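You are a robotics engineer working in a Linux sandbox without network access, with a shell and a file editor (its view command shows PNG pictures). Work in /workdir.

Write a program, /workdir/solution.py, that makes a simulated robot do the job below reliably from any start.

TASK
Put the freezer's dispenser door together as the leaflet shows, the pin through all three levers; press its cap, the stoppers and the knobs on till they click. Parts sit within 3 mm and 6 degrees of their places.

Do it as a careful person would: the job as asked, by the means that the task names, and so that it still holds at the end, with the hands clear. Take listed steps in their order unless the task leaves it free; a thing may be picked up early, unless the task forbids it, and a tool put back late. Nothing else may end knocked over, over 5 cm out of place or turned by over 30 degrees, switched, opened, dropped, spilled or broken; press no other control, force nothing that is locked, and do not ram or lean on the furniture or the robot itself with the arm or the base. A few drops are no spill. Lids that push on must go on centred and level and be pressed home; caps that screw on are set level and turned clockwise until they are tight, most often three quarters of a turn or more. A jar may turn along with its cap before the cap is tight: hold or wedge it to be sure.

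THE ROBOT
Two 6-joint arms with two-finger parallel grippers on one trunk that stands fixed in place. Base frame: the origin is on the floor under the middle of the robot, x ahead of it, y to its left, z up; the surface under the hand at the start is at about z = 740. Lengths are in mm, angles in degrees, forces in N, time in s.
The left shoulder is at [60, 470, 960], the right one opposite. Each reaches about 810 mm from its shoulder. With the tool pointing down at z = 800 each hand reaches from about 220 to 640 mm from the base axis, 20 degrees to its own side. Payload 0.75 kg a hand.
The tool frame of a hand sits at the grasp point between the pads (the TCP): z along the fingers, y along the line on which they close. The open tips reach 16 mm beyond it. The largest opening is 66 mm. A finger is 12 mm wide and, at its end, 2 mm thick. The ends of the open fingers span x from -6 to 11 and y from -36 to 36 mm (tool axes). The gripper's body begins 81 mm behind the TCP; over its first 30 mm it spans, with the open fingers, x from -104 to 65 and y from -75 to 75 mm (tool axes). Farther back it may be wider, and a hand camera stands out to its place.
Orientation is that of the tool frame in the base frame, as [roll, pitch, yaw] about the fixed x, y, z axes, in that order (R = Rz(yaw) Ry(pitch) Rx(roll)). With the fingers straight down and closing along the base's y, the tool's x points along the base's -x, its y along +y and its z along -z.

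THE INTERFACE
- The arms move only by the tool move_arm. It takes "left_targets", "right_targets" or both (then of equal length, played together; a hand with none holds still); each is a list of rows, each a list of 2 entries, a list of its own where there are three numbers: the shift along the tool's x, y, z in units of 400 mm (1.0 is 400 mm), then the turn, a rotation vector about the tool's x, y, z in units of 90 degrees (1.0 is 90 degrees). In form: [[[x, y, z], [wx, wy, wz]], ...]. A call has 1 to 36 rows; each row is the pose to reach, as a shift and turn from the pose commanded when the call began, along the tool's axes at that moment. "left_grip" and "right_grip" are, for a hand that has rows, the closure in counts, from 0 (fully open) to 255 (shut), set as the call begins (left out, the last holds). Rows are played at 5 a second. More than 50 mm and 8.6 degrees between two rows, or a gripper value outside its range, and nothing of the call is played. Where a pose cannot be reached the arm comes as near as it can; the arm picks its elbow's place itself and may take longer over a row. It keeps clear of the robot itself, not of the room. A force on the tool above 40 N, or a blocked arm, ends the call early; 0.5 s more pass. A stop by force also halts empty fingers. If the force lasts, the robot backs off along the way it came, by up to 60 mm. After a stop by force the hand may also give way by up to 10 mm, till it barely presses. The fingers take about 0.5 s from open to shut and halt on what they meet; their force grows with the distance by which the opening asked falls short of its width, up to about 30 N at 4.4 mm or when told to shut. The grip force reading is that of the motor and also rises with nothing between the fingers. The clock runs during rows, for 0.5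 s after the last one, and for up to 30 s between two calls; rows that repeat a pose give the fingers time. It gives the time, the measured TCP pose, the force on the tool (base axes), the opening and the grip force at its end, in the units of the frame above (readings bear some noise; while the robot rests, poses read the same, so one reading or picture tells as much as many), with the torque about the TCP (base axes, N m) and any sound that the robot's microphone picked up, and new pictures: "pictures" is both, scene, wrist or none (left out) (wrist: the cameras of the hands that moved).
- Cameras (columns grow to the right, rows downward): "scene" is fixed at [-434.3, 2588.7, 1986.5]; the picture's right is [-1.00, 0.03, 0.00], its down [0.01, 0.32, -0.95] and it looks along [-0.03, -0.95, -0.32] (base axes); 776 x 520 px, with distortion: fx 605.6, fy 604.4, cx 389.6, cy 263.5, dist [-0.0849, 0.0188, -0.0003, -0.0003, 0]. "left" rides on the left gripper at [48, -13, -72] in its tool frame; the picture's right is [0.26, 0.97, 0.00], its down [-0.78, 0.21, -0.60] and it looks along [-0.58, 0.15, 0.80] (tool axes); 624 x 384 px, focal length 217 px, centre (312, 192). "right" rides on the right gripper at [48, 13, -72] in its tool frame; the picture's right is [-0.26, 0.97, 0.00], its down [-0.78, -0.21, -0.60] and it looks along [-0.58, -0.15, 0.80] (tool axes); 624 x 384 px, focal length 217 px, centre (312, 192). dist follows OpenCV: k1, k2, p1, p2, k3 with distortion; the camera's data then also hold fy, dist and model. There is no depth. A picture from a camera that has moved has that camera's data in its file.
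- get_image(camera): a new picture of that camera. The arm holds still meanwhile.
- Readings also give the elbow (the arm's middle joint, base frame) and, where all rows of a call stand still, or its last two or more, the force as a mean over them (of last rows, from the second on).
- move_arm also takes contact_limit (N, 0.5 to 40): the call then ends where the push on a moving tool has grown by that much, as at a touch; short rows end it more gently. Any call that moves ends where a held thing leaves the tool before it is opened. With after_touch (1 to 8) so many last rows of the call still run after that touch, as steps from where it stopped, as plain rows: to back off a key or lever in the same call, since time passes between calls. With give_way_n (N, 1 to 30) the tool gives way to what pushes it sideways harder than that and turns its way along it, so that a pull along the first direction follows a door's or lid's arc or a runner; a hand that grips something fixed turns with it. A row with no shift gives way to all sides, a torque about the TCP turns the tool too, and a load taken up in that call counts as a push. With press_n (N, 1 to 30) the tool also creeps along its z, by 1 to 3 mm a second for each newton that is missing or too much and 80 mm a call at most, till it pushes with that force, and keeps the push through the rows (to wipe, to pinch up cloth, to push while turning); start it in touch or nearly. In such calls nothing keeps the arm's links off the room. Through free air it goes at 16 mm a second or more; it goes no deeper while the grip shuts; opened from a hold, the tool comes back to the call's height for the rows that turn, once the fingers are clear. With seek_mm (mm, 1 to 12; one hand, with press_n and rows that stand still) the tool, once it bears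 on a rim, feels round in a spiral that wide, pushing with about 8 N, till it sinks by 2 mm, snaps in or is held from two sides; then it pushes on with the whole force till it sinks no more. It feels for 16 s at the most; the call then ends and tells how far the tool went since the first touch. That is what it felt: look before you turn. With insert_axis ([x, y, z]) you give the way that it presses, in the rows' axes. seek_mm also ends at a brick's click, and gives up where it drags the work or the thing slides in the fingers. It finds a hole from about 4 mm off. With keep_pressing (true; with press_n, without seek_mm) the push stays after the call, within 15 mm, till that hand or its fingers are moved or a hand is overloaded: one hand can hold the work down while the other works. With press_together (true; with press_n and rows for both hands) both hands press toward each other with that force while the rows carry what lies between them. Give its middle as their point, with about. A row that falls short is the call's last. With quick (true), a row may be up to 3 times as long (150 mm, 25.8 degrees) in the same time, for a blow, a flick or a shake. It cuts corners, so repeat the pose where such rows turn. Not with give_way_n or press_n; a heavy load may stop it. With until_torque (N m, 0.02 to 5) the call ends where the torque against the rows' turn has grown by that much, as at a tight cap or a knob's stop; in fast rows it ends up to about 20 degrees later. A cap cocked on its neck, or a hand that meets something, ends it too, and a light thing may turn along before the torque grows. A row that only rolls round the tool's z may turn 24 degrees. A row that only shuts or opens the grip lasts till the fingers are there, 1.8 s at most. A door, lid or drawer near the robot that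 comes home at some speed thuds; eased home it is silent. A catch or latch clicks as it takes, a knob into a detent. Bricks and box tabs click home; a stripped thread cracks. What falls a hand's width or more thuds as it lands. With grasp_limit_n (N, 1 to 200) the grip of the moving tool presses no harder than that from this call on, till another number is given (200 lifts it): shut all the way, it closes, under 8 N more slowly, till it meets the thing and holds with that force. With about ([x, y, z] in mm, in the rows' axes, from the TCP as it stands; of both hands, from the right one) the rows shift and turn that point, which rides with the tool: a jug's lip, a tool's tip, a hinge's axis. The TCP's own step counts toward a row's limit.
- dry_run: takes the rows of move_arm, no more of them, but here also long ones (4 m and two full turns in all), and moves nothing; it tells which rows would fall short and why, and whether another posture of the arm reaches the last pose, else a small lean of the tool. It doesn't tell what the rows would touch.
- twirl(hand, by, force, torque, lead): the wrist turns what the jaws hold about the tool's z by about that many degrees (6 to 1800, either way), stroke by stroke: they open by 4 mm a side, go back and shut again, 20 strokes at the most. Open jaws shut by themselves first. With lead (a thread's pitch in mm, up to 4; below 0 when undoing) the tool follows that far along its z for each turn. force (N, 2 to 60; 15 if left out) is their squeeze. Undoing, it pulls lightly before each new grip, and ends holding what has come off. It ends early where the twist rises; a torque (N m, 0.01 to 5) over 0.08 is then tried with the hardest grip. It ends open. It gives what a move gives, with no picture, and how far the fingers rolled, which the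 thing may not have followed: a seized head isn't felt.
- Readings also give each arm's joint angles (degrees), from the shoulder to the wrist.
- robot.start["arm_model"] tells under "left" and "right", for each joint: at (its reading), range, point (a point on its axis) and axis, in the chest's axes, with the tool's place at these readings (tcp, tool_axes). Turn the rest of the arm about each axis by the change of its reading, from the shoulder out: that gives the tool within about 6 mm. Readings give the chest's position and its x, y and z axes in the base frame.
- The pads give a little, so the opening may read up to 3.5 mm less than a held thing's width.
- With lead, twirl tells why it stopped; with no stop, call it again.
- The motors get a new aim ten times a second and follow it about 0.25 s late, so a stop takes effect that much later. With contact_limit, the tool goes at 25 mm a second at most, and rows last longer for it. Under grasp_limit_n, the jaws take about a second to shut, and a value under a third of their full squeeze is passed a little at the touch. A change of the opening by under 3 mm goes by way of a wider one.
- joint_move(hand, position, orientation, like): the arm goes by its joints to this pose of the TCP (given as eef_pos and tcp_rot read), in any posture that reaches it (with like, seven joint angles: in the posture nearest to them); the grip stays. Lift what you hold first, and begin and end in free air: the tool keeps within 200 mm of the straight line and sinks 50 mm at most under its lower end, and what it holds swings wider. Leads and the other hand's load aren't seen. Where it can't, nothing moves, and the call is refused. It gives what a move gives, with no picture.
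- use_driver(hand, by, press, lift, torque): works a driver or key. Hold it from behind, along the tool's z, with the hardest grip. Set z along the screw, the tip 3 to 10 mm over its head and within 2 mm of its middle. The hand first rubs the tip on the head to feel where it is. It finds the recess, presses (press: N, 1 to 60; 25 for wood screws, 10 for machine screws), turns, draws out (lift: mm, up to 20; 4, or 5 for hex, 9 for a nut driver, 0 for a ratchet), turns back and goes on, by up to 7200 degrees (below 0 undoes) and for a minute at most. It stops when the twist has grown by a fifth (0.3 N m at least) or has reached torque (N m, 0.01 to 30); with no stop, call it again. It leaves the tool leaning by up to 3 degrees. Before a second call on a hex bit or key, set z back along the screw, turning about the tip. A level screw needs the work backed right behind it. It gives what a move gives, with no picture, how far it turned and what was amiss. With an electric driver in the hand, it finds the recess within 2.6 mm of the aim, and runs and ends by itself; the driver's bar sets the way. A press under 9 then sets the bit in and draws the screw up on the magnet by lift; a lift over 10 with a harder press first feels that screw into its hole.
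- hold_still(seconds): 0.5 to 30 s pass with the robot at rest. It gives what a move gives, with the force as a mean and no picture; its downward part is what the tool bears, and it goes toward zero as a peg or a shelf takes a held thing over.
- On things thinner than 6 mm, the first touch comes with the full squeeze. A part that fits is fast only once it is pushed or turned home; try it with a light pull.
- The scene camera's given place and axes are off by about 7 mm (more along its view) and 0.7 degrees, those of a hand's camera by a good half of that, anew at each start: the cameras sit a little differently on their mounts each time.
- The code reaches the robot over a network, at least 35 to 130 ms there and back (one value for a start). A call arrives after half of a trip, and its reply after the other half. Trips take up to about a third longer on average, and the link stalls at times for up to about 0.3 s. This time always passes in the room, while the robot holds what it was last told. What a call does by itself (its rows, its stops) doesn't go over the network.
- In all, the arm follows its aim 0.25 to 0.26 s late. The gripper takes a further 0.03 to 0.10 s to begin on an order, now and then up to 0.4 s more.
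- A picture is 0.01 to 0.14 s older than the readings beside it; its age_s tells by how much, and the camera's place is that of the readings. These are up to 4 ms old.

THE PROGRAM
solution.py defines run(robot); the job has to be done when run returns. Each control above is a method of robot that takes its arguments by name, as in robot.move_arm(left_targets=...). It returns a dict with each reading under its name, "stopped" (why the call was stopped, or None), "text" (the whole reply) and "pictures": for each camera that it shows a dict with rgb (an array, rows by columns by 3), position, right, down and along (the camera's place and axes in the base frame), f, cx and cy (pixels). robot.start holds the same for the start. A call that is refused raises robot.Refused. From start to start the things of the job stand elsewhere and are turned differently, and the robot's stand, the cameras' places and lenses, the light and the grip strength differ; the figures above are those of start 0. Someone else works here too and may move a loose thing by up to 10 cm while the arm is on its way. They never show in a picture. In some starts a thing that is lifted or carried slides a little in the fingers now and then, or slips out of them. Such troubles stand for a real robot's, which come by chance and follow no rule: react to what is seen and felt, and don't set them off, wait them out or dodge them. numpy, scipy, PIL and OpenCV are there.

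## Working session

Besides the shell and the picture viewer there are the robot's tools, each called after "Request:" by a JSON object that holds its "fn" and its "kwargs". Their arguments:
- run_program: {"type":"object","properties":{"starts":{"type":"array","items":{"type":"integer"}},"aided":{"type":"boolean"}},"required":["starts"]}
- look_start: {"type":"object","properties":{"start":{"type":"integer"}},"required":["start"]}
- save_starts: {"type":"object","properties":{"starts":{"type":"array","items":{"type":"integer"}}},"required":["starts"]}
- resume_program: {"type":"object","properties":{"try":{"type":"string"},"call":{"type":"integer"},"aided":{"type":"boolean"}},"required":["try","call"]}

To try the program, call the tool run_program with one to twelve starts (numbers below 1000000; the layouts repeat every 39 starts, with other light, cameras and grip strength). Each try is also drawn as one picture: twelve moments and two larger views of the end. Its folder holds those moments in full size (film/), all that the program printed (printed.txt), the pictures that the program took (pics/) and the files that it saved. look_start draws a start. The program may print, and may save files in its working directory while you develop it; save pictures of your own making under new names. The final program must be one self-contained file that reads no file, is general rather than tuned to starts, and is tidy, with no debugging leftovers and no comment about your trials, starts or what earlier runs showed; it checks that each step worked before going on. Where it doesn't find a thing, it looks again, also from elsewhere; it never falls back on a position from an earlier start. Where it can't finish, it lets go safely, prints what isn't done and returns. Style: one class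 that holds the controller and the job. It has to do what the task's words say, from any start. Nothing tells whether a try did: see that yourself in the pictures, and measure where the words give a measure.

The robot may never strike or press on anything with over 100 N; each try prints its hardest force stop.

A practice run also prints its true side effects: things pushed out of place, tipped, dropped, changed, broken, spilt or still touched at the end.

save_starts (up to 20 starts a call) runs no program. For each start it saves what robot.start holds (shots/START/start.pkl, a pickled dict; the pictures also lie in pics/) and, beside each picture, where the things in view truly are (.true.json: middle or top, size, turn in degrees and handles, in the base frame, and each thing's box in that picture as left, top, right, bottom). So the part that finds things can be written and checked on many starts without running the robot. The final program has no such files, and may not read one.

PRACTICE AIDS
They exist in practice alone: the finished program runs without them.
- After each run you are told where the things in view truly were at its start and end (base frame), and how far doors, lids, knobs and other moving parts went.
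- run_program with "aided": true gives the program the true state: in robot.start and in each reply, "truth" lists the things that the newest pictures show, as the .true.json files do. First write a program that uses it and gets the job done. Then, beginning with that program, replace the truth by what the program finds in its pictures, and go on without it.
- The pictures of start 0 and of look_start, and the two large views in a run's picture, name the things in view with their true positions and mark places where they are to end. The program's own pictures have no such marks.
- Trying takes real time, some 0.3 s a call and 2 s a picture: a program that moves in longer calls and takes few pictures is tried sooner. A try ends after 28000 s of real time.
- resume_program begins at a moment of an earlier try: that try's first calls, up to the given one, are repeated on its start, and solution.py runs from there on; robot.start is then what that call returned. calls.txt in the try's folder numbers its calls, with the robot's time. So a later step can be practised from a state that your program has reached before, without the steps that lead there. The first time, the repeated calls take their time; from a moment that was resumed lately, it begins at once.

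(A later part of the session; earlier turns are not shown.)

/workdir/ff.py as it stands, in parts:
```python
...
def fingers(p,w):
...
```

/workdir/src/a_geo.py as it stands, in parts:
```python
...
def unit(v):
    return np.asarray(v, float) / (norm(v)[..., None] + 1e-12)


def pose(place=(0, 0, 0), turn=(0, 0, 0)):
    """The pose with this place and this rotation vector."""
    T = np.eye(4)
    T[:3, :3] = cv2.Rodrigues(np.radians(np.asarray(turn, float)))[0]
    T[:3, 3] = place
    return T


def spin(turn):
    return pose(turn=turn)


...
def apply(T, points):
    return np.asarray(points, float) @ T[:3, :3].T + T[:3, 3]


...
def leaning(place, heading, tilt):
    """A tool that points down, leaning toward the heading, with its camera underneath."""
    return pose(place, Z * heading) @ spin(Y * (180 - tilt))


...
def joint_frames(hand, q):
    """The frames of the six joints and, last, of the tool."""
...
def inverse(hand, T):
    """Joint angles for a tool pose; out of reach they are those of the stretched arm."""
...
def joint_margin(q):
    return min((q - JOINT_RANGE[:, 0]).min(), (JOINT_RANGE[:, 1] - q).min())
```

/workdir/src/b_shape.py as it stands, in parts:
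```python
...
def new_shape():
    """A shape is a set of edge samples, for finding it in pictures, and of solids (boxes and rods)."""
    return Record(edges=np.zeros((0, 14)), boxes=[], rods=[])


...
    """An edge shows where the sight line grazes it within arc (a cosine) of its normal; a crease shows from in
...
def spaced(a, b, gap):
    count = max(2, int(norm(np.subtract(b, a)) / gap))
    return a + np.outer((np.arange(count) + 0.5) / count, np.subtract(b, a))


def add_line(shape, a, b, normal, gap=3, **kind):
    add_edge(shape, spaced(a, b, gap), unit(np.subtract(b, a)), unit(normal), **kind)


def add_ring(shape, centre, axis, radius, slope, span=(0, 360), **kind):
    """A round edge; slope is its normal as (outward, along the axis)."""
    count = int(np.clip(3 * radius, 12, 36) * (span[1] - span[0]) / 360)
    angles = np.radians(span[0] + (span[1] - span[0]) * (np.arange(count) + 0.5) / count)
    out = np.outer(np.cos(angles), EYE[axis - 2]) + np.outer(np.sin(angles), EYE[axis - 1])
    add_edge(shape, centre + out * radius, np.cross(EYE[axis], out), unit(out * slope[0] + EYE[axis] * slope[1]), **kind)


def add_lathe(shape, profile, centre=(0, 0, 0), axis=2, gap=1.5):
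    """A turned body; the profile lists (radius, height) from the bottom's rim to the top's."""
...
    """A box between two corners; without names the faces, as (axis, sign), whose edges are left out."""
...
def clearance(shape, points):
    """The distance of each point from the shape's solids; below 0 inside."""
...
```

View /workdir/m.png

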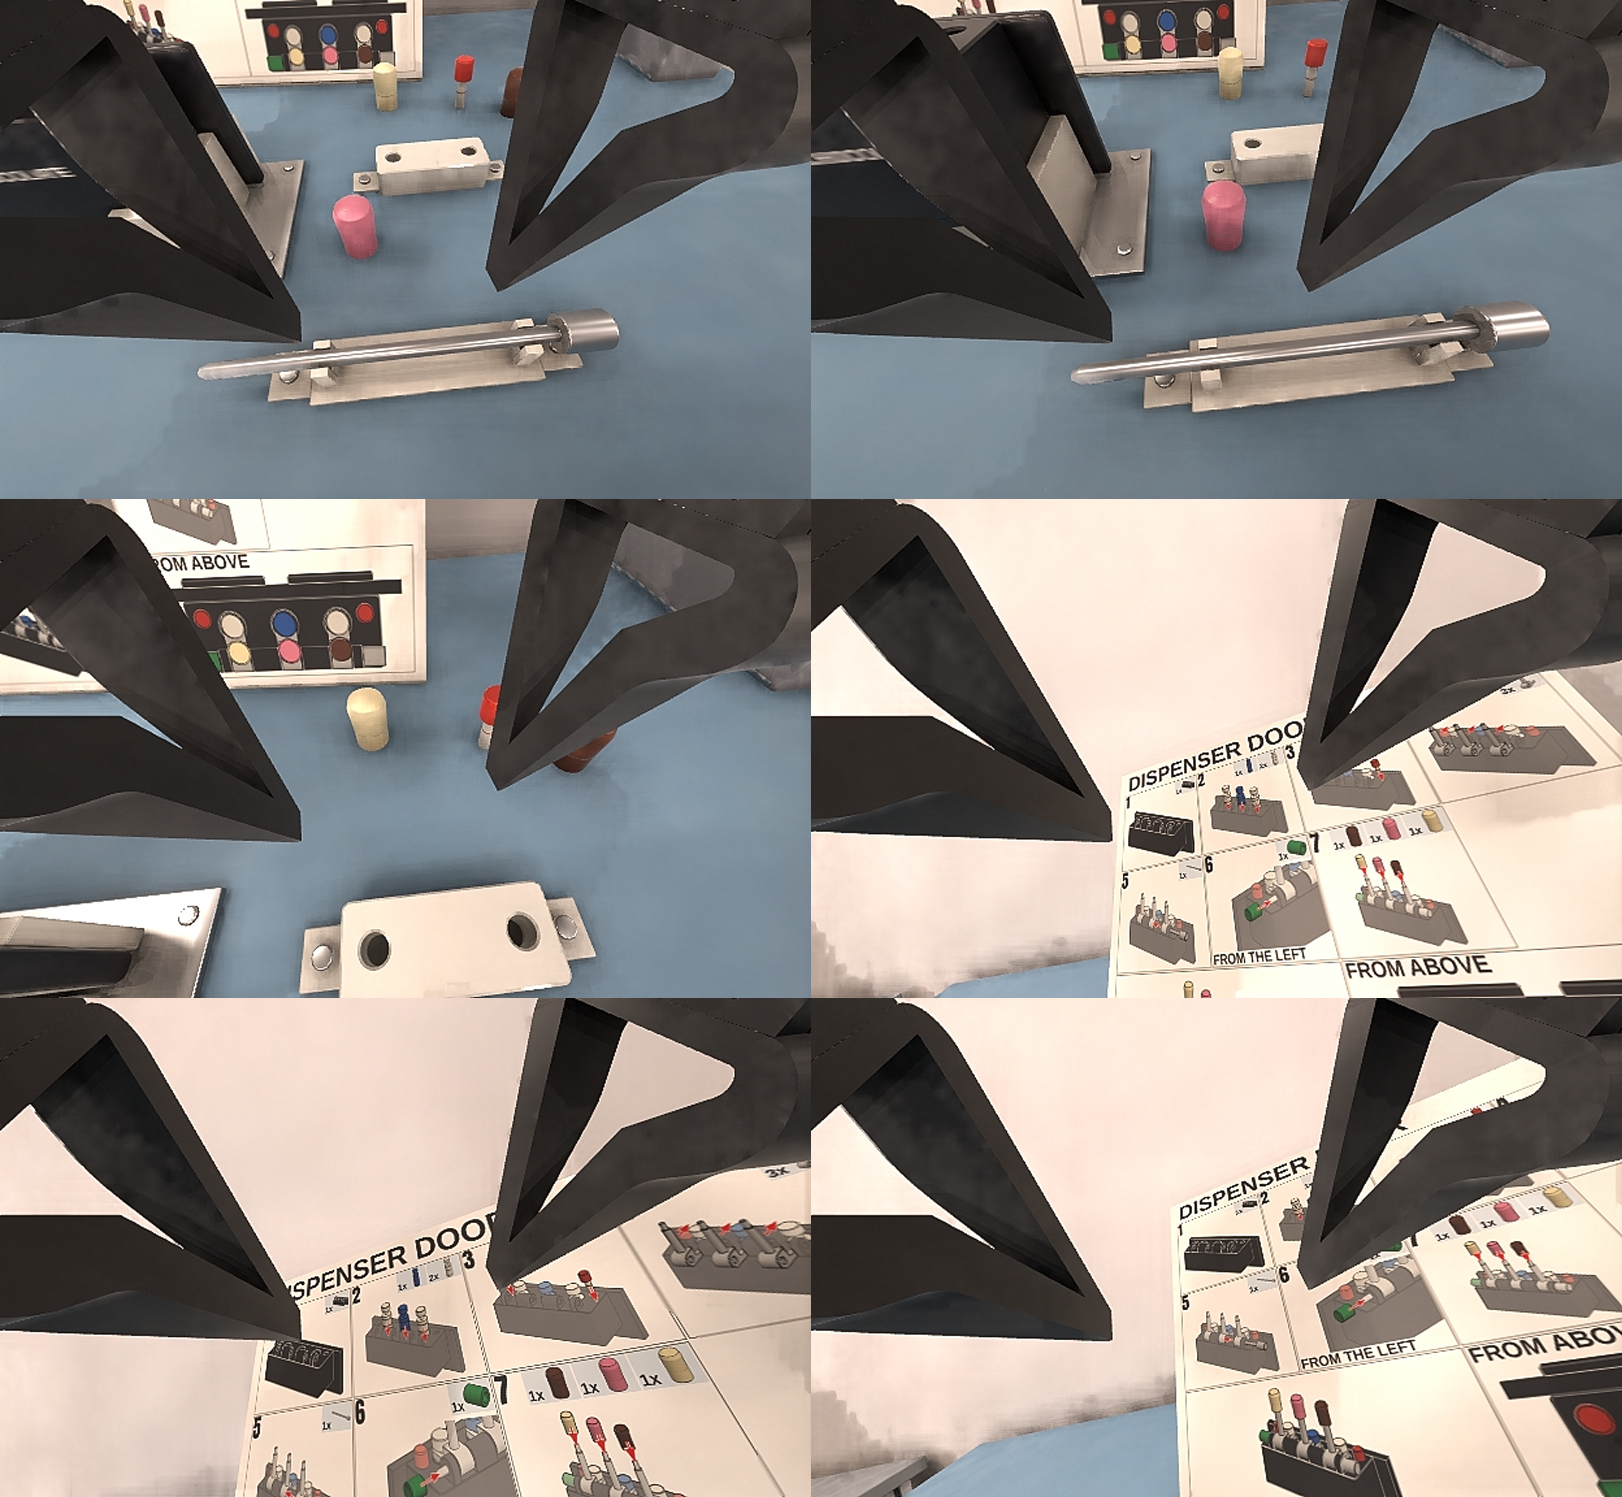

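```bash
cd /workdir && cat > src/c_parts.py <<'E'


# ---------------------------------------------------------------- the things

DOOR_TOP = 846.0
BORES = (55, 0, -55)
HINGE = np.array([-34.0, 0, 12])
EARS = ((-78.3, -66.5), (-43.5, -11.5), (11.5, 43.5), (66.5, 78.3))
PAD = np.array([3.4, 0, 8])
WIDE = 66.0


def door_shape():
    """The door in its jig; the origin is the middle bore's mouth and the ears are toward -x."""
    door = new_shape()
    add_box(door, (-46, -100, -68), (26, 100, -1.2), [(0, 1), (2, 1)], 1.5, dark=True)
    add_box(door, (25, -121.6, -98.2), (35.1, 121.6, 0), fillet=3, dark=True)
    add_box(door, (-64.3, -149.6, -106), (59.3, 149.6, -100.7), gap=4, weight=0.5)
    door.boxes.append((np.array([36.0, -100, -100]), np.array([45.0, 100, -10]), 0))
    for x, y, radius in [(0, y, 13.35) for y in BORES] + [(7.9, y, 5.35) for y in (84, -84)]:
        add_ring(door, (x, y, -1), 2, radius, (-1, 1), arc=RIM, crease=True, dark=True, weight=2)
        add_ring(door, (x, y, 0), 2, radius + 1, (-0.38, 0.92), arc=0.92, dark=-1, weight=2)
    for low, high in EARS:
        door.rods.append((HINGE, 1, 11, low, high))
        door.boxes.append((HINGE + (-11.5, low, -18), HINGE + (11.5, high, 0), 1))
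        for y, side in ((low, -1), (high, 1)):
            add_edge(door, spaced(HINGE + Y * (low + 1), HINGE + Y * (high - 1), 2.3), Y * side, 0, MANTLE, 11.5)
            add_ring(door, HINGE + Y * (y - side), 1, 10.5, (1, side), (-90, 90), fillet=1, crease=True)
            add_ring(door, HINGE + Y * y, 1, 5.7, (-1, side), crease=True, weight=0.5)
            for x in (-1, 1):
                top = HINGE + (10.5 * x, y - side, 0)
                add_line(door, top - Z * 11, top, (x, side, 0), 2.5, fillet=1, crease=True)
    for side in (-1, 1):
        add_line(door, (-44, 98.5 * side, -1.5), (25, 98.5 * side, -1.5), (0, side, 1), fillet=1.5, dark=True)
        add_box(door, (-54.8, 101 * side, -100.7), (21.6, 109.8 * side, -47.5), [(2, -1)], crease=True)
        add_box(door, (-54.8, 78 * side, -100.7), (-47.1, 101 * side, -47.5), [(2, -1), (1, side)], crease=True)
    return door


def turned_shape(*profile, gap=1.5):
    shape = new_shape()
    add_lathe(shape, profile, gap=gap)
    return shape


def lever_shape():
    """The origin lies under the hub's axis and the fork points along x."""
    lever = new_shape()
    add_lathe(lever, [(6, 24), (6, 75), (4, 75), (4, 89), (3, 90)], centre=(8, 0, 0))
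    add_box(lever, (0, -11, 0), (18, 11, 24), [(0, -1)], 0.5, 2.4, crease=True)
    add_box(lever, (18, -11, 0), (29, 11, 8), [(0, -1), (0, 1)], 0.3, 2, crease=True)
    add_line(lever, (29, -5.6, 8), (29, 5.6, 8), (1, 0, 1), 2, crease=True)
    lever.rods.append((Z * 12, 1, 12, -11, 11))
    for side in (-1, 1):
        add_edge(lever, spaced((0, -11, 12), (0, 11, 12), 2), Y * side, 0, MANTLE, 12)
        add_ring(lever, (0, 10.5 * side, 12), 1, 11.5, (1, side), (180, 360), fillet=0.5, crease=True)
        add_ring(lever, (0, 11 * side, 12), 1, 6, (-1, side), crease=True)
        add_box(lever, (29, 5.6 * side, 0), (40, 11 * side, 8), [(0, -1), (0, 1)], 0.3, 1.5, crease=True)
        for z, up in ((8, 1), (0, -1)):
            add_line(lever, (40, 5.6 * side, z), (44, 7.5 * side, z), (0.4, -side, up), 1.4, crease=True)
            add_line(lever, (40, 11 * side, z), (44, 9 * side, z), (0.4, side, up), 1.4, crease=True)
    return lever


def block_shape(*corners):
    shape = new_shape()
    for low, high in zip(corners[::2], corners[1::2]):
        add_box(shape, low, high)
    return shape


def finger_shape(opening):
    """The edges of both fingers' blades, in the tool's frame."""
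    shape = new_shape()
    for side in (-1, 1):
        far, near, heel, far_root, near_root, heel_root = (np.array([
            (-1.5, 0, 16), (8.3, 0, 16), (8.3, 1.7, 16), (-20.8, 5.3, -38), (17.5, 2.4, -28.2), (15.5, 17.3, -19.4)])
            + Y * opening / 2) * (1, side, 1)
        inner, back, front, outer = -Y * side, unit((-1, 0, 0.3)), unit((1, 0, 0.21)), unit((0, side, 0.44))
        for a, b, one, other in ((far, far_root, inner, back), (near, near_root, inner, front), (far, near, inner, Z),
                                 (heel, heel_root, front, outer), (near, heel, front, Z)):
            add_line(shape, a, b, one + other, 1.4, arc=unit(one + other) @ one, dark=True)
    return shape


def finger_hulls(opening):
    """Corner points whose convex hulls enclose the fingers."""
    blade = [(-1.8, 0, 16), (-1.8, 2, 16), (8.4, 0, 16), (8.4, 2, 16),
             (-22, 5.5, -43), (-22, 28.5, -43), (20.6, 3, -43), (20.6, 28.5, -43)]
    root = [(x, y, z) for y in (3, 29) for x, z in ((-22, -43), (-30, -56), (-30, -68), (18, -64), (26, -61),
                                                    (29.3, -53), (26, -45), (18, -42))]
    return [(np.array(hull) + Y * opening / 2) * (1, side, 1) for side in (-1, 1) for hull in (blade, root)]


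def palm_shape(hand):
    """The gripper's body with both camera housings."""
    y = -13 * SIDE[hand]
    return block_shape((-24, -75, -118), (24, 75, -68), (25, y - 13, -92), (66, y + 13, -62),
                       (-106, -23, -140), (-25, 23, -98), (-32, -36, -225), (32, 36, -118))


def cloud(shape, gap=10):
    """Points all over the shape's solids."""
    points = []
    for low, high, _ in shape.boxes:
        grid = np.array(list(itertools.product(*(np.linspace(a, b, int((b - a) / gap) + 2) for a, b in zip(low, high)))))
        points += list(grid[((grid == low) | (grid == high)).any(1)])
    for centre, axis, radius, h0, h1 in shape.rods:
        points += [centre + EYE[axis] * h + radius * (EYE[axis - 2] * np.cos(a) + EYE[axis - 1] * np.sin(a))
                   for h in np.linspace(h0, h1, int((h1 - h0) / gap) + 2) for a in np.arange(8) * np.pi / 4]
    return np.array(points)


def new_kind(shape, width, grips, travel, force, way=-Z, axis=(0, 0, 0), symmetric=True):
    """A kind of part. It is gripped, where it is width thick, at one of the heights grips on its upright axis, and
    goes home with this force, moving by travel along way (in its own frame) after it first meets the door."""
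    return Record(shape=shape, cloud=cloud(shape), width=width, grips=grips, travel=travel, force=force, way=way,
                  axis=np.array(axis, float), symmetric=symmetric)


DOOR = door_shape()
LEAFLET = block_shape((0, -215, 0), (30, 215, 300))
HOLDER = block_shape((-18, -52, 0), (18, 52, 26))
CRADLE = block_shape((-18, -72, 0), (18, 72, 7), (-15, -56, 0), (15, -44, 28), (-15, 44, 0), (15, 56, 28))
VALVE = new_kind(turned_shape((11.5, 0), (13, 1.5), (13, 61), (5, 61), (5, 74), (12, 74), (12, 87.3), (11.3, 88), gap=2.5),
                 24, (82,), 62, 14)
STOPPER = new_kind(turned_shape((3.7, 0), (5, 1.3), (5, 30), (9, 30), (9, 46.8), (7.8, 48)), 18, (43,), 30, 28)
LEVER = new_kind(lever_shape(), 12, (42, 55, 68), 56, 8, way=X, axis=(8, 0, 0), symmetric=False)
PIN = new_kind(turned_shape((1.5, 0), (4, 6), (4, 172), (10, 172), (10, 195), (9, 196), gap=3), 8, (125,), 172, 22)
CAP = new_kind(turned_shape((9.3, 0), (10, 0.7), (10, 23.2), (9.2, 24)), 20, (15,), 15, 28)
KNOB = new_kind(turned_shape((10.5, 0), (11.3, 1), (11.3, 15), (12.5, 30), (11.5, 38.6), (6.6, 42)), 25, (30,), 15, 28)


def leaflet_steps():
    """The leaflet's steps: name, kind, colour and place on the door of each part."""
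    steps = [("twist valve" if y == 0 else "draw valve", VALVE, "blue" if y == 0 else "white", pose((0, y, -62)))
             for y in BORES]
    steps += [("stopper", STOPPER, "red", pose((8, y, -30))) for y in (84, -84)]
    steps += [("lever", LEVER, "steel", pose((HINGE[0], y, 0))) for y in BORES]
    steps += [("pin", PIN, "steel", pose(HINGE + Y * 93.5, X * 90)), ("cap", CAP, "green", pose(HINGE + Y * 78.5, X * -90))]
    steps += [(colour + " knob", KNOB, colour, pose((HINGE[0] + 8, y, 75)))
              for colour, y in zip(("cream", "pink", "brown"), BORES)]
    return [Record(name=name, kind=kind, colour=colour, seat=seat, done=False) for name, kind, colour, seat in steps]
E
cat > plan0.py <<'E'
from dev import *
import functools
A=pickle.load(open('allp.pkl','rb'))
@functools.lru_cache(None)
def hand_cloud(hand,opening):
    H=finger_hulls(opening); P=[cloud(palm_shape(hand),13),H[1],H[3]]
    for b in (H[0],H[2]):
        for t in np.linspace(0,1,8):
            c=b[:4]+t*(b[4:]-b[:4]); P+=[c,(c[[0,0,1,2]]+c[[1,2,3,3]])/2]
    P=np.vstack(P); return P,np.interp(P[:,2],(-45,10),(0,5))
def thing(shape,T,**k):
    c=cloud(shape,30); m=(c.min(0)+c.max(0))/2; return Record(shape=shape,pose=T,middle=m,half=np.ptp(c,axis=0)/2,**k)
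def gap(things,hand,T,opening):
    q=inverse(hand,T); F=joint_frames(hand,q); P,bonus=hand_cloud(hand,opening); P=np.vstack([apply(T,P),spaced(F[2][:3,3],F[3][:3,3],40)]); bonus=np.r_[bonus,np.full(len(P)-len(bonus),-35)]
    g=min(25,(P[:,2]+bonus).min()-TABLE)
    for t in things:
        L=apply(inv(t.pose),P); near=(np.abs(L-t.middle)-t.half).max(1)+bonus<g
        if near.any(): g=min(g,(clearance(t.shape,L[near])+bonus[near]).min())
    return g
TILTS=(8,18,28,36,44,52,60)
def grasp(kind,height,heading,tilt,flip=0): return leaning(kind.axis+Z*height,heading,tilt)@spin(Z*flip)@pose(-PAD)
def options(things,kind,T,seat):
    out=[]
    for hand,tilt,height,heading in itertools.product(HANDS,TILTS if kind is not PIN else (45,60,75,90),kind.grips,range(-180,180,10)):
        G=T@grasp(kind,height,heading,tilt); m=joint_margin(inverse(hand,G))
        if m<0: continue
        way=T[:3,:3]@kind.way
        if kind is PIN and seat: G=pose(-way*65)@G
        ends=[pose(-way*(kind.travel+8-65*(kind is PIN)))@G] if seat else [pose(Z*15)@G]
        m=min([m]+[joint_margin(inverse(hand,E)) for E in ends])
        if m<0: continue
        w=kind.width+(10 if seat else 16); g=gap(things,hand,G,w)
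        if g<7: continue
        g=min([g]+[gap(things,hand,E,kind.width) for E in ends]+[max(min(gap(things,hand,pose(d*k)@G,w) for k in (20,40)) for d in (-G[:3,2],Z))])
        if g>=7: out.append((hand,tilt,height,heading,round(g),round(m)))
    return out
if __name__=='__main__':
  for s in map(int,sys.argv[1:]):
    tr=A[s]; c=[t for t in tr if t['name']=='dispenser door'][0]['centre']; D=pose((c[0]+1,c[1],DOOR_TOP)); parts=[]
    KN={'draw valve':VALVE,'twist valve':VALVE,'prime stopper':STOPPER,'draw lever':LEVER,'lever knob':KNOB,'pin cap':CAP,'pivot pin':PIN}
    for t in tr:
        k=KN.get(t['name'])
        if k is None: continue
        T=pose((*t['centre'][:2],TABLE))
        if k is LEVER: T=T@spin(Z*(t['yaw']+90))@pose(-16*X)
        if k is PIN: T=pose(np.array(t['centre'])+Y*98,X*90)
        parts.append(thing(k.shape,T,kind=k,name=t['name'],used=False))
    fix=[thing(DOOR,D),thing(HOLDER,pose((c[0]+50,c[1]-220,TABLE))),thing(CRADLE,pose((c[0]-124,c[1]-226,TABLE)))]
    rep=[]
    for st in leaflet_steps():
        C=[p for p in parts if p.kind is st.kind and not p.used and (st.kind is not VALVE or p.name==st.name)]
        if not C: rep.append('?'); continue
        S=D@st.seat; best=None
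        for p in C:
            others=fix+[o for o in parts if o is not p]
            so=options(others,st.kind,S,True); po=options(others,st.kind,p.pose,False)
            key=(lambda o:o[:3]) if st.kind.symmetric else (lambda o:o[:4])
            both={key(o) for o in so}&{key(o) for o in po}
            r=(min((b[1] for b in both),default=99),-len(po),p,len(so))
            if best is None or r[:2]<best[:2]: best=r
            if st.kind is KNOB: break
        p=best[2]; rep.append(st.name[0]+('%d'%best[0] if best[0]<99 else 'R' if best[1] and best[3] else ' NO(%d,%d,%s)'%(-best[1],best[3],(p.pose[:2,3]-D[:2,3]).round()))); p.used=True; p.pose=S
    print(s,c[:2],*rep,flush=True)
E
(python3 plan0.py $(seq 0 19) > p0.txt &  python3 plan0.py $(seq 20 38) > p1.txt; wait; cat p0.txt p1.txt)
```

```text
Still running in the background as job /tmp/bash_jobs.1000/3645e0c53aef (pid 2719).
```

```bash
cd /workdir; ls /tmp/bash_jobs.1000/3645e0c53aef; cat /tmp/bash_jobs.1000/3645e0c53aef/rc; cat p0.txt p1.txt; ps aux | grep plan0 | head; wc -l src/*.py *.py
```

```text
pid
stderr
stdout
waiter
0 [469.0, 0.0] d8 t18 d28 s18 s8 l8 l8 l18 p75 c8 c28 p18 b8
1 [469.0, 0.0] d8 t18 d28 sR ? l8 l8 l18 p75 ? c28 p NO(0,140,[116.  26.]) b8
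2 [469.0, -100.0] d28 t36 dR s NO(0,34,[107.  82.]) ? l8 l36 l52 p75 c8 c8 p8 b8
3 [519.0, -100.0] d36 t44 dR s28 s NO(0,65,[106. -41.]) l8 l44 lR p75 cR c18 p8 b8
4 [469.0, -100.0] d28 t36 dR s18 ? l18 l36 lR p75 c8 c8 p18 b8
5 [519.0, 50.0] d8 t18 d36 s8 s44 l8 l8 l NO(0,308,[124. -25.]) p75 c8 c44 p36 b28
6 [469.0, 0.0] d8 t18 d8 sR s NO(0,60,[140.  48.]) l8 l8 lR p75 c8 c36 p18 b8
7 [469.0, 0.0] d8 t36 d28 s8 s8 l8 l8 l18 p75 c8 c28 p52 b8
8 [419.0, 50.0] d8 t8 ? sR s8 l8 l8 l8 p75 c8 c28 p44 b8
20 [469.0, 0.0] d8 t18 d36 sR s44 l8 l8 l18 p75 c18 c28 p18 b8
21 [469.0, -100.0] d28 t44 dR s18 s8 l18 l36 lR p75 c8 c8 p36 b8
22 [419.0, 50.0] d8 t8 d8 s44 s18 l8 l8 l18 p75 c8 c28 p8 b8
23 [469.0, -100.0] d28 t28 dR s18 s8 l18 l36 lR p75 c8 c8 p NO(0,167,[144.  71.]) b8
24 [419.0, -50.0] d8 t18 d8 s18 ? l8 l18 lR p75 c8 c8 p8 b8
25 [469.0, -100.0] d28 t8 dR s28 s NO(0,72,[96. 59.]) l18 l36 lR p75 c8 c8 p28 b NO(0,170,[106. -56.])
26 [519.0, -50.0] d28 t18 dR s28 s NO(0,53,[83. 71.]) l18 l28 lR p75 c8 c NO(0,110,[111. -63.]) p NO(0,99,[131.   0.]) b8
27 [469.0, -100.0] d28 t36 dR s18 s8 l8 l36 lR p75 cR c NO(0,165,[107. -24.]) p8 b8
28 [519.0, 50.0] d8 t18 d28 sR s NO(0,24,[118. -59.]) l8 l8 lR p75 c8 c28 p36 b28
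agent     2857  0.0  0.0   4320  2664 ?        S    19:06   0:00 grep plan0
  120 src/a_geo.py
  114 src/b_shape.py
  143 src/c_parts.py
  135 src/d_see.py
   34 ba0.py
   12 crop.py
   45 dev.py
   56 df.py
   45 doorfit.py
    6 dump.py
   23 ff.py
   59 fingerfit.py
   25 fr.py
   20 kin0.py
   22 kin1.py
   23 lay.py
   59 lib.py
   10 mont.py
   69 partfit.py
   63 plan0.py
   13 plot.py
   40 solution.py
    7 t.py
   21 tab.py
  169 vis.py
 1333 total
```

```bash
cd /workdir; cat src/a_geo.py src/b_shape.py
```

```text
import itertools
from types import SimpleNamespace as Record

import cv2
import numpy as np
from scipy.optimize import least_squares
from scipy.spatial.transform import Rotation

# Lengths are in mm, angles in degrees, poses are 4 x 4 matrices.
HANDS = ("left", "right")
SIDE = {"left": 1, "right": -1}
TABLE = 740.0
EYE = X, Y, Z = np.eye(3)


# ---------------------------------------------------------------- poses

def norm(v):
    return np.linalg.norm(v, axis=-1)


def unit(v):
    return np.asarray(v, float) / (norm(v)[..., None] + 1e-12)


def pose(place=(0, 0, 0), turn=(0, 0, 0)):
    """The pose with this place and this rotation vector."""
    T = np.eye(4)
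    T[:3, :3] = cv2.Rodrigues(np.radians(np.asarray(turn, float)))[0]
    T[:3, 3] = place
    return T


def spin(turn):
    return pose(turn=turn)


def step(six):
    return pose(six[:3], six[3:])


def offset(T):
    """The six numbers that step() turns into this pose."""
    return np.r_[T[:3, 3], Rotation.from_matrix(T[:3, :3]).as_rotvec(degrees=True)]


def inv(T):
    back = np.eye(4)
    back[:3, :3] = T[:3, :3].T
    back[:3, 3] = -T[:3, 3] @ T[:3, :3]
    return back


def apply(T, points):
    return np.asarray(points, float) @ T[:3, :3].T + T[:3, 3]


def between(a, b):
    """The angle between two directions."""
    return np.degrees(np.arccos(np.clip(unit(a) @ unit(b), -1, 1)))


def swing(a, b):
    """The smallest rotation that takes direction a to direction b."""
    return spin(unit(np.cross(a, b)) * between(a, b))


def bearing(v):
    return np.degrees(np.arctan2(v[1], v[0]))


def leaning(place, heading, tilt):
    """A tool that points down, leaning toward the heading, with its camera underneath."""
    return pose(place, Z * heading) @ spin(Y * (180 - tilt))


# ---------------------------------------------------------------- the arm

UPPER_ARM, FOREARM, HAND = (59.55, 0, 300.0), 300.0, 199.7
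JOINT_RANGE = np.array([(-170, 170), (-95, 68), (17, 165), (-165, 165), (6, 121), (-168, 168)], float)


def shoulder(hand):
    return np.array([60.0, 470.0 * SIDE[hand], 960.0])


def joint_frames(hand, q):
    """The frames of the six joints and, last, of the tool."""
    links = (shoulder(hand), (0, 0, 0), UPPER_ARM, Z * FOREARM, (0, 0, 0), (0, 0, 0))
    frames = [np.eye(4)]
    for link, axis, angle in zip(links, (Z, Y, Y, Z, Y, Z), q):
        frames.append(frames[-1] @ pose(link, axis * angle))
    return frames[1:] + [frames[-1] @ pose(Z * HAND)]


def forward(hand, q):
    return joint_frames(hand, q)[-1]


def jacobian(hand, q):
    """Shift (mm) and turn (radians) of the tool for a radian of each joint, in base axes."""
    *joints, tool = joint_frames(hand, q)
    axes = np.array([T[:3, k] for T, k in zip(joints, (2, 1, 1, 2, 1, 2))])
    return np.vstack([np.cross(axes, [tool[:3, 3] - T[:3, 3] for T in joints]).T, axes.T])


def inverse(hand, T):
    """Joint angles for a tool pose; out of reach they are those of the stretched arm."""
    wrist = T[:3, 3] - T[:3, 2] * HAND - shoulder(hand)
    upper, span = np.hypot(UPPER_ARM[0], UPPER_ARM[2]), norm(wrist)
    crank = np.degrees(np.arctan2(UPPER_ARM[0], UPPER_ARM[2]))
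    bend, lift = np.degrees(np.arccos(np.clip([(span**2 - upper**2 - FOREARM**2) / (2 * upper * FOREARM),
                                               (span**2 + upper**2 - FOREARM**2) / (2 * upper * span)], -1, 1)))
    q = [bearing(wrist), between(wrist, Z) - lift - crank, bend + crank]
    M = (spin(Z * q[0]) @ spin(Y * (q[1] + q[2])))[:3, :3].T @ T[:3, :3]
    return np.r_[q, bearing(M[:, 2]), between(M[:, 2], Z), bearing((-M[2, 0], M[2, 1]))]


def joint_margin(q):
    return min((q - JOINT_RANGE[:, 0]).min(), (JOINT_RANGE[:, 1] - q).min())


# ---------------------------------------------------------------- shapes

MANTLE, RIM = -2, 2


def new_shape():
    """A shape is a set of edge samples, for finding it in pictures, and of solids (boxes and rods)."""
    return Record(edges=np.zeros((0, 14)), boxes=[], rods=[])


def add_edge(shape, points, tangent, normal, arc=0.7, fillet=0, crease=False, dark=False, weight=1):
    """An edge shows where the sight line grazes it within arc (a cosine) of its normal; a crease shows from in
    front too. A dark edge is darker inside than outside. An arc of MANTLE marks points on a turned body's axis,
    one of RIM a hole's rim."""
    columns = [np.broadcast_to(v, (len(points), 3)) for v in (points, tangent, normal)]
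    columns += [np.broadcast_to(v, len(points)) for v in (arc, fillet, crease, dark, weight)]
    shape.edges = np.vstack([shape.edges, np.column_stack(columns)])


def spaced(a, b, gap):
    count = max(2, int(norm(np.subtract(b, a)) / gap))
    return a + np.outer((np.arange(count) + 0.5) / count, np.subtract(b, a))


def add_line(shape, a, b, normal, gap=3, **kind):
    add_edge(shape, spaced(a, b, gap), unit(np.subtract(b, a)), unit(normal), **kind)


def add_ring(shape, centre, axis, radius, slope, span=(0, 360), **kind):
    """A round edge; slope is its normal as (outward, along the axis)."""
    count = int(np.clip(3 * radius, 12, 36) * (span[1] - span[0]) / 360)
    angles = np.radians(span[0] + (span[1] - span[0]) * (np.arange(count) + 0.5) / count)
    out = np.outer(np.cos(angles), EYE[axis - 2]) + np.outer(np.sin(angles), EYE[axis - 1])
    add_edge(shape, centre + out * radius, np.cross(EYE[axis], out), unit(out * slope[0] + EYE[axis] * slope[1]), **kind)


def add_lathe(shape, profile, centre=(0, 0, 0), axis=2, gap=1.5):
    """A turned body; the profile lists (radius, height) from the bottom's rim to the top's."""
    corners = np.array([(0, profile[0][1]), *profile, (0, profile[-1][1])], float)
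    ways = unit(np.diff(corners, axis=0))
    normals, along = ways[:, ::-1] * (1, -1), EYE[axis]
    for k in range(1, len(corners) - 1):
        (r0, h0), (r1, h1) = corners[k], corners[k + 1]
        if h1 - h0 > 2.5:
            r, h = spaced(corners[k], corners[k + 1], gap).T
            for sign in (1, -1):
                add_edge(shape, centre + np.outer(h, along), sign * along, along * (r0 - r1) / (h1 - h0), MANTLE, r)
        if h1 > h0:
            shape.rods.append((np.array(centre, float), axis, min(r0, r1), h0 - 0.36, h1 + 0.36))
        if normals[k - 1] @ ways[k] < -0.02:
            slope = unit(normals[k - 1] + normals[k])
            arc = slope @ normals[k]
            add_ring(shape, centre + along * h0, axis, r0, slope, arc=arc, crease=arc < 0.8, weight=min(1, r0 / 7))


def add_box(shape, a, b, without=(), fillet=0, gap=3, **kind):
    """A box between two corners; without names the faces, as (axis, sign), whose edges are left out."""
    low, high = np.minimum(a, b).astype(float), np.maximum(a, b).astype(float)
    shape.boxes.append((low, high, fillet))
    for k, u, v in itertools.product(range(3), (-1, 1), (-1, 1)):
        i, j = (k + 1) % 3, (k + 2) % 3
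        if (i, u) not in without and (j, v) not in without:
            normal = EYE[i] * u + EYE[j] * v
            start = np.where(normal > 0, high - fillet, low + fillet)
            add_line(shape, start, np.where(EYE[k] > 0, high - fillet, start), normal, gap, fillet=fillet, **kind)


def outline(shape, eye):
    """Where the edges are as seen from the eye, their outward normals, which of them show and which are dark."""
    points, tangent, normal = shape.edges[:, :3], shape.edges[:, 3:6], shape.edges[:, 6:9]
    arc, radius, crease, dark = shape.edges[:, 9:13].T
    sight = eye - points
    across = sight - tangent * (sight * tangent).sum(1)[:, None]
    distance, across = norm(across) + 1e-9, unit(across)
    mantle, plain = arc == MANTLE, np.abs(arc) <= 1
    out = np.cross(tangent, across)
    out[plain] *= np.sign((out * normal).sum(1))[plain, None]
    back = np.clip((radius - mantle * (normal * sight).sum(1)) / distance, -1, 1)[:, None]
    out = out * np.sqrt(1 - back**2) + across * back
    grazed = mantle | ((out * normal).sum(1) > arc)
    faced = (crease > 0) & ~grazed & ((across * normal).sum(1) > 0)
    out[faced & plain] = normal[faced & plain]
    return points + out * radius[:, None], out, grazed | faced, dark * (grazed | ~plain)


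def hides(shape, eye, points, shrink):
    """Which of the points lie behind the shape's solids."""
    rays = points - eye
    rays[np.abs(rays) < 1e-6] = 1e-6
    hidden = np.zeros(len(points), bool)
    for low, high, fillet in shape.boxes:
        inset = shrink + 0.35 * fillet
        a, b = (low + inset - eye) / rays, (high - inset - eye) / rays
        hidden |= np.minimum(a, b).max(1).clip(0) < np.maximum(a, b).min(1).clip(max=1)
    for centre, axis, radius, h0, h1 in shape.rods:
        origin, flat = eye - centre, 1 - EYE[axis]
        square, dot = rays**2 @ flat, rays @ (origin * flat)
        root = np.sqrt(np.maximum(dot**2 - square * (origin**2 @ flat - (radius - shrink)**2), 0))
        a, b = (h0 + shrink - origin[axis]) / rays[:, axis], (h1 - shrink - origin[axis]) / rays[:, axis]
        hidden |= (np.maximum((-dot - root) / square, np.minimum(a, b)).clip(0)
                   < np.minimum((-dot + root) / square, np.maximum(a, b)).clip(max=1))
    return hidden


def clearance(shape, points):
    """The distance of each point from the shape's solids; below 0 inside."""
    gaps = [np.abs(points - (low + high) / 2) - (high - low) / 2 for low, high, _ in shape.boxes]
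    for centre, axis, radius, h0, h1 in shape.rods:
        local = points - centre
        gaps.append(np.column_stack([norm(local * (1 - EYE[axis])) - radius,
                                     np.abs(local[:, axis] - (h0 + h1) / 2) - (h1 - h0) / 2]))
    return np.min([norm(gap.clip(0)) + gap.max(1).clip(max=0) for gap in gaps], axis=0)
```

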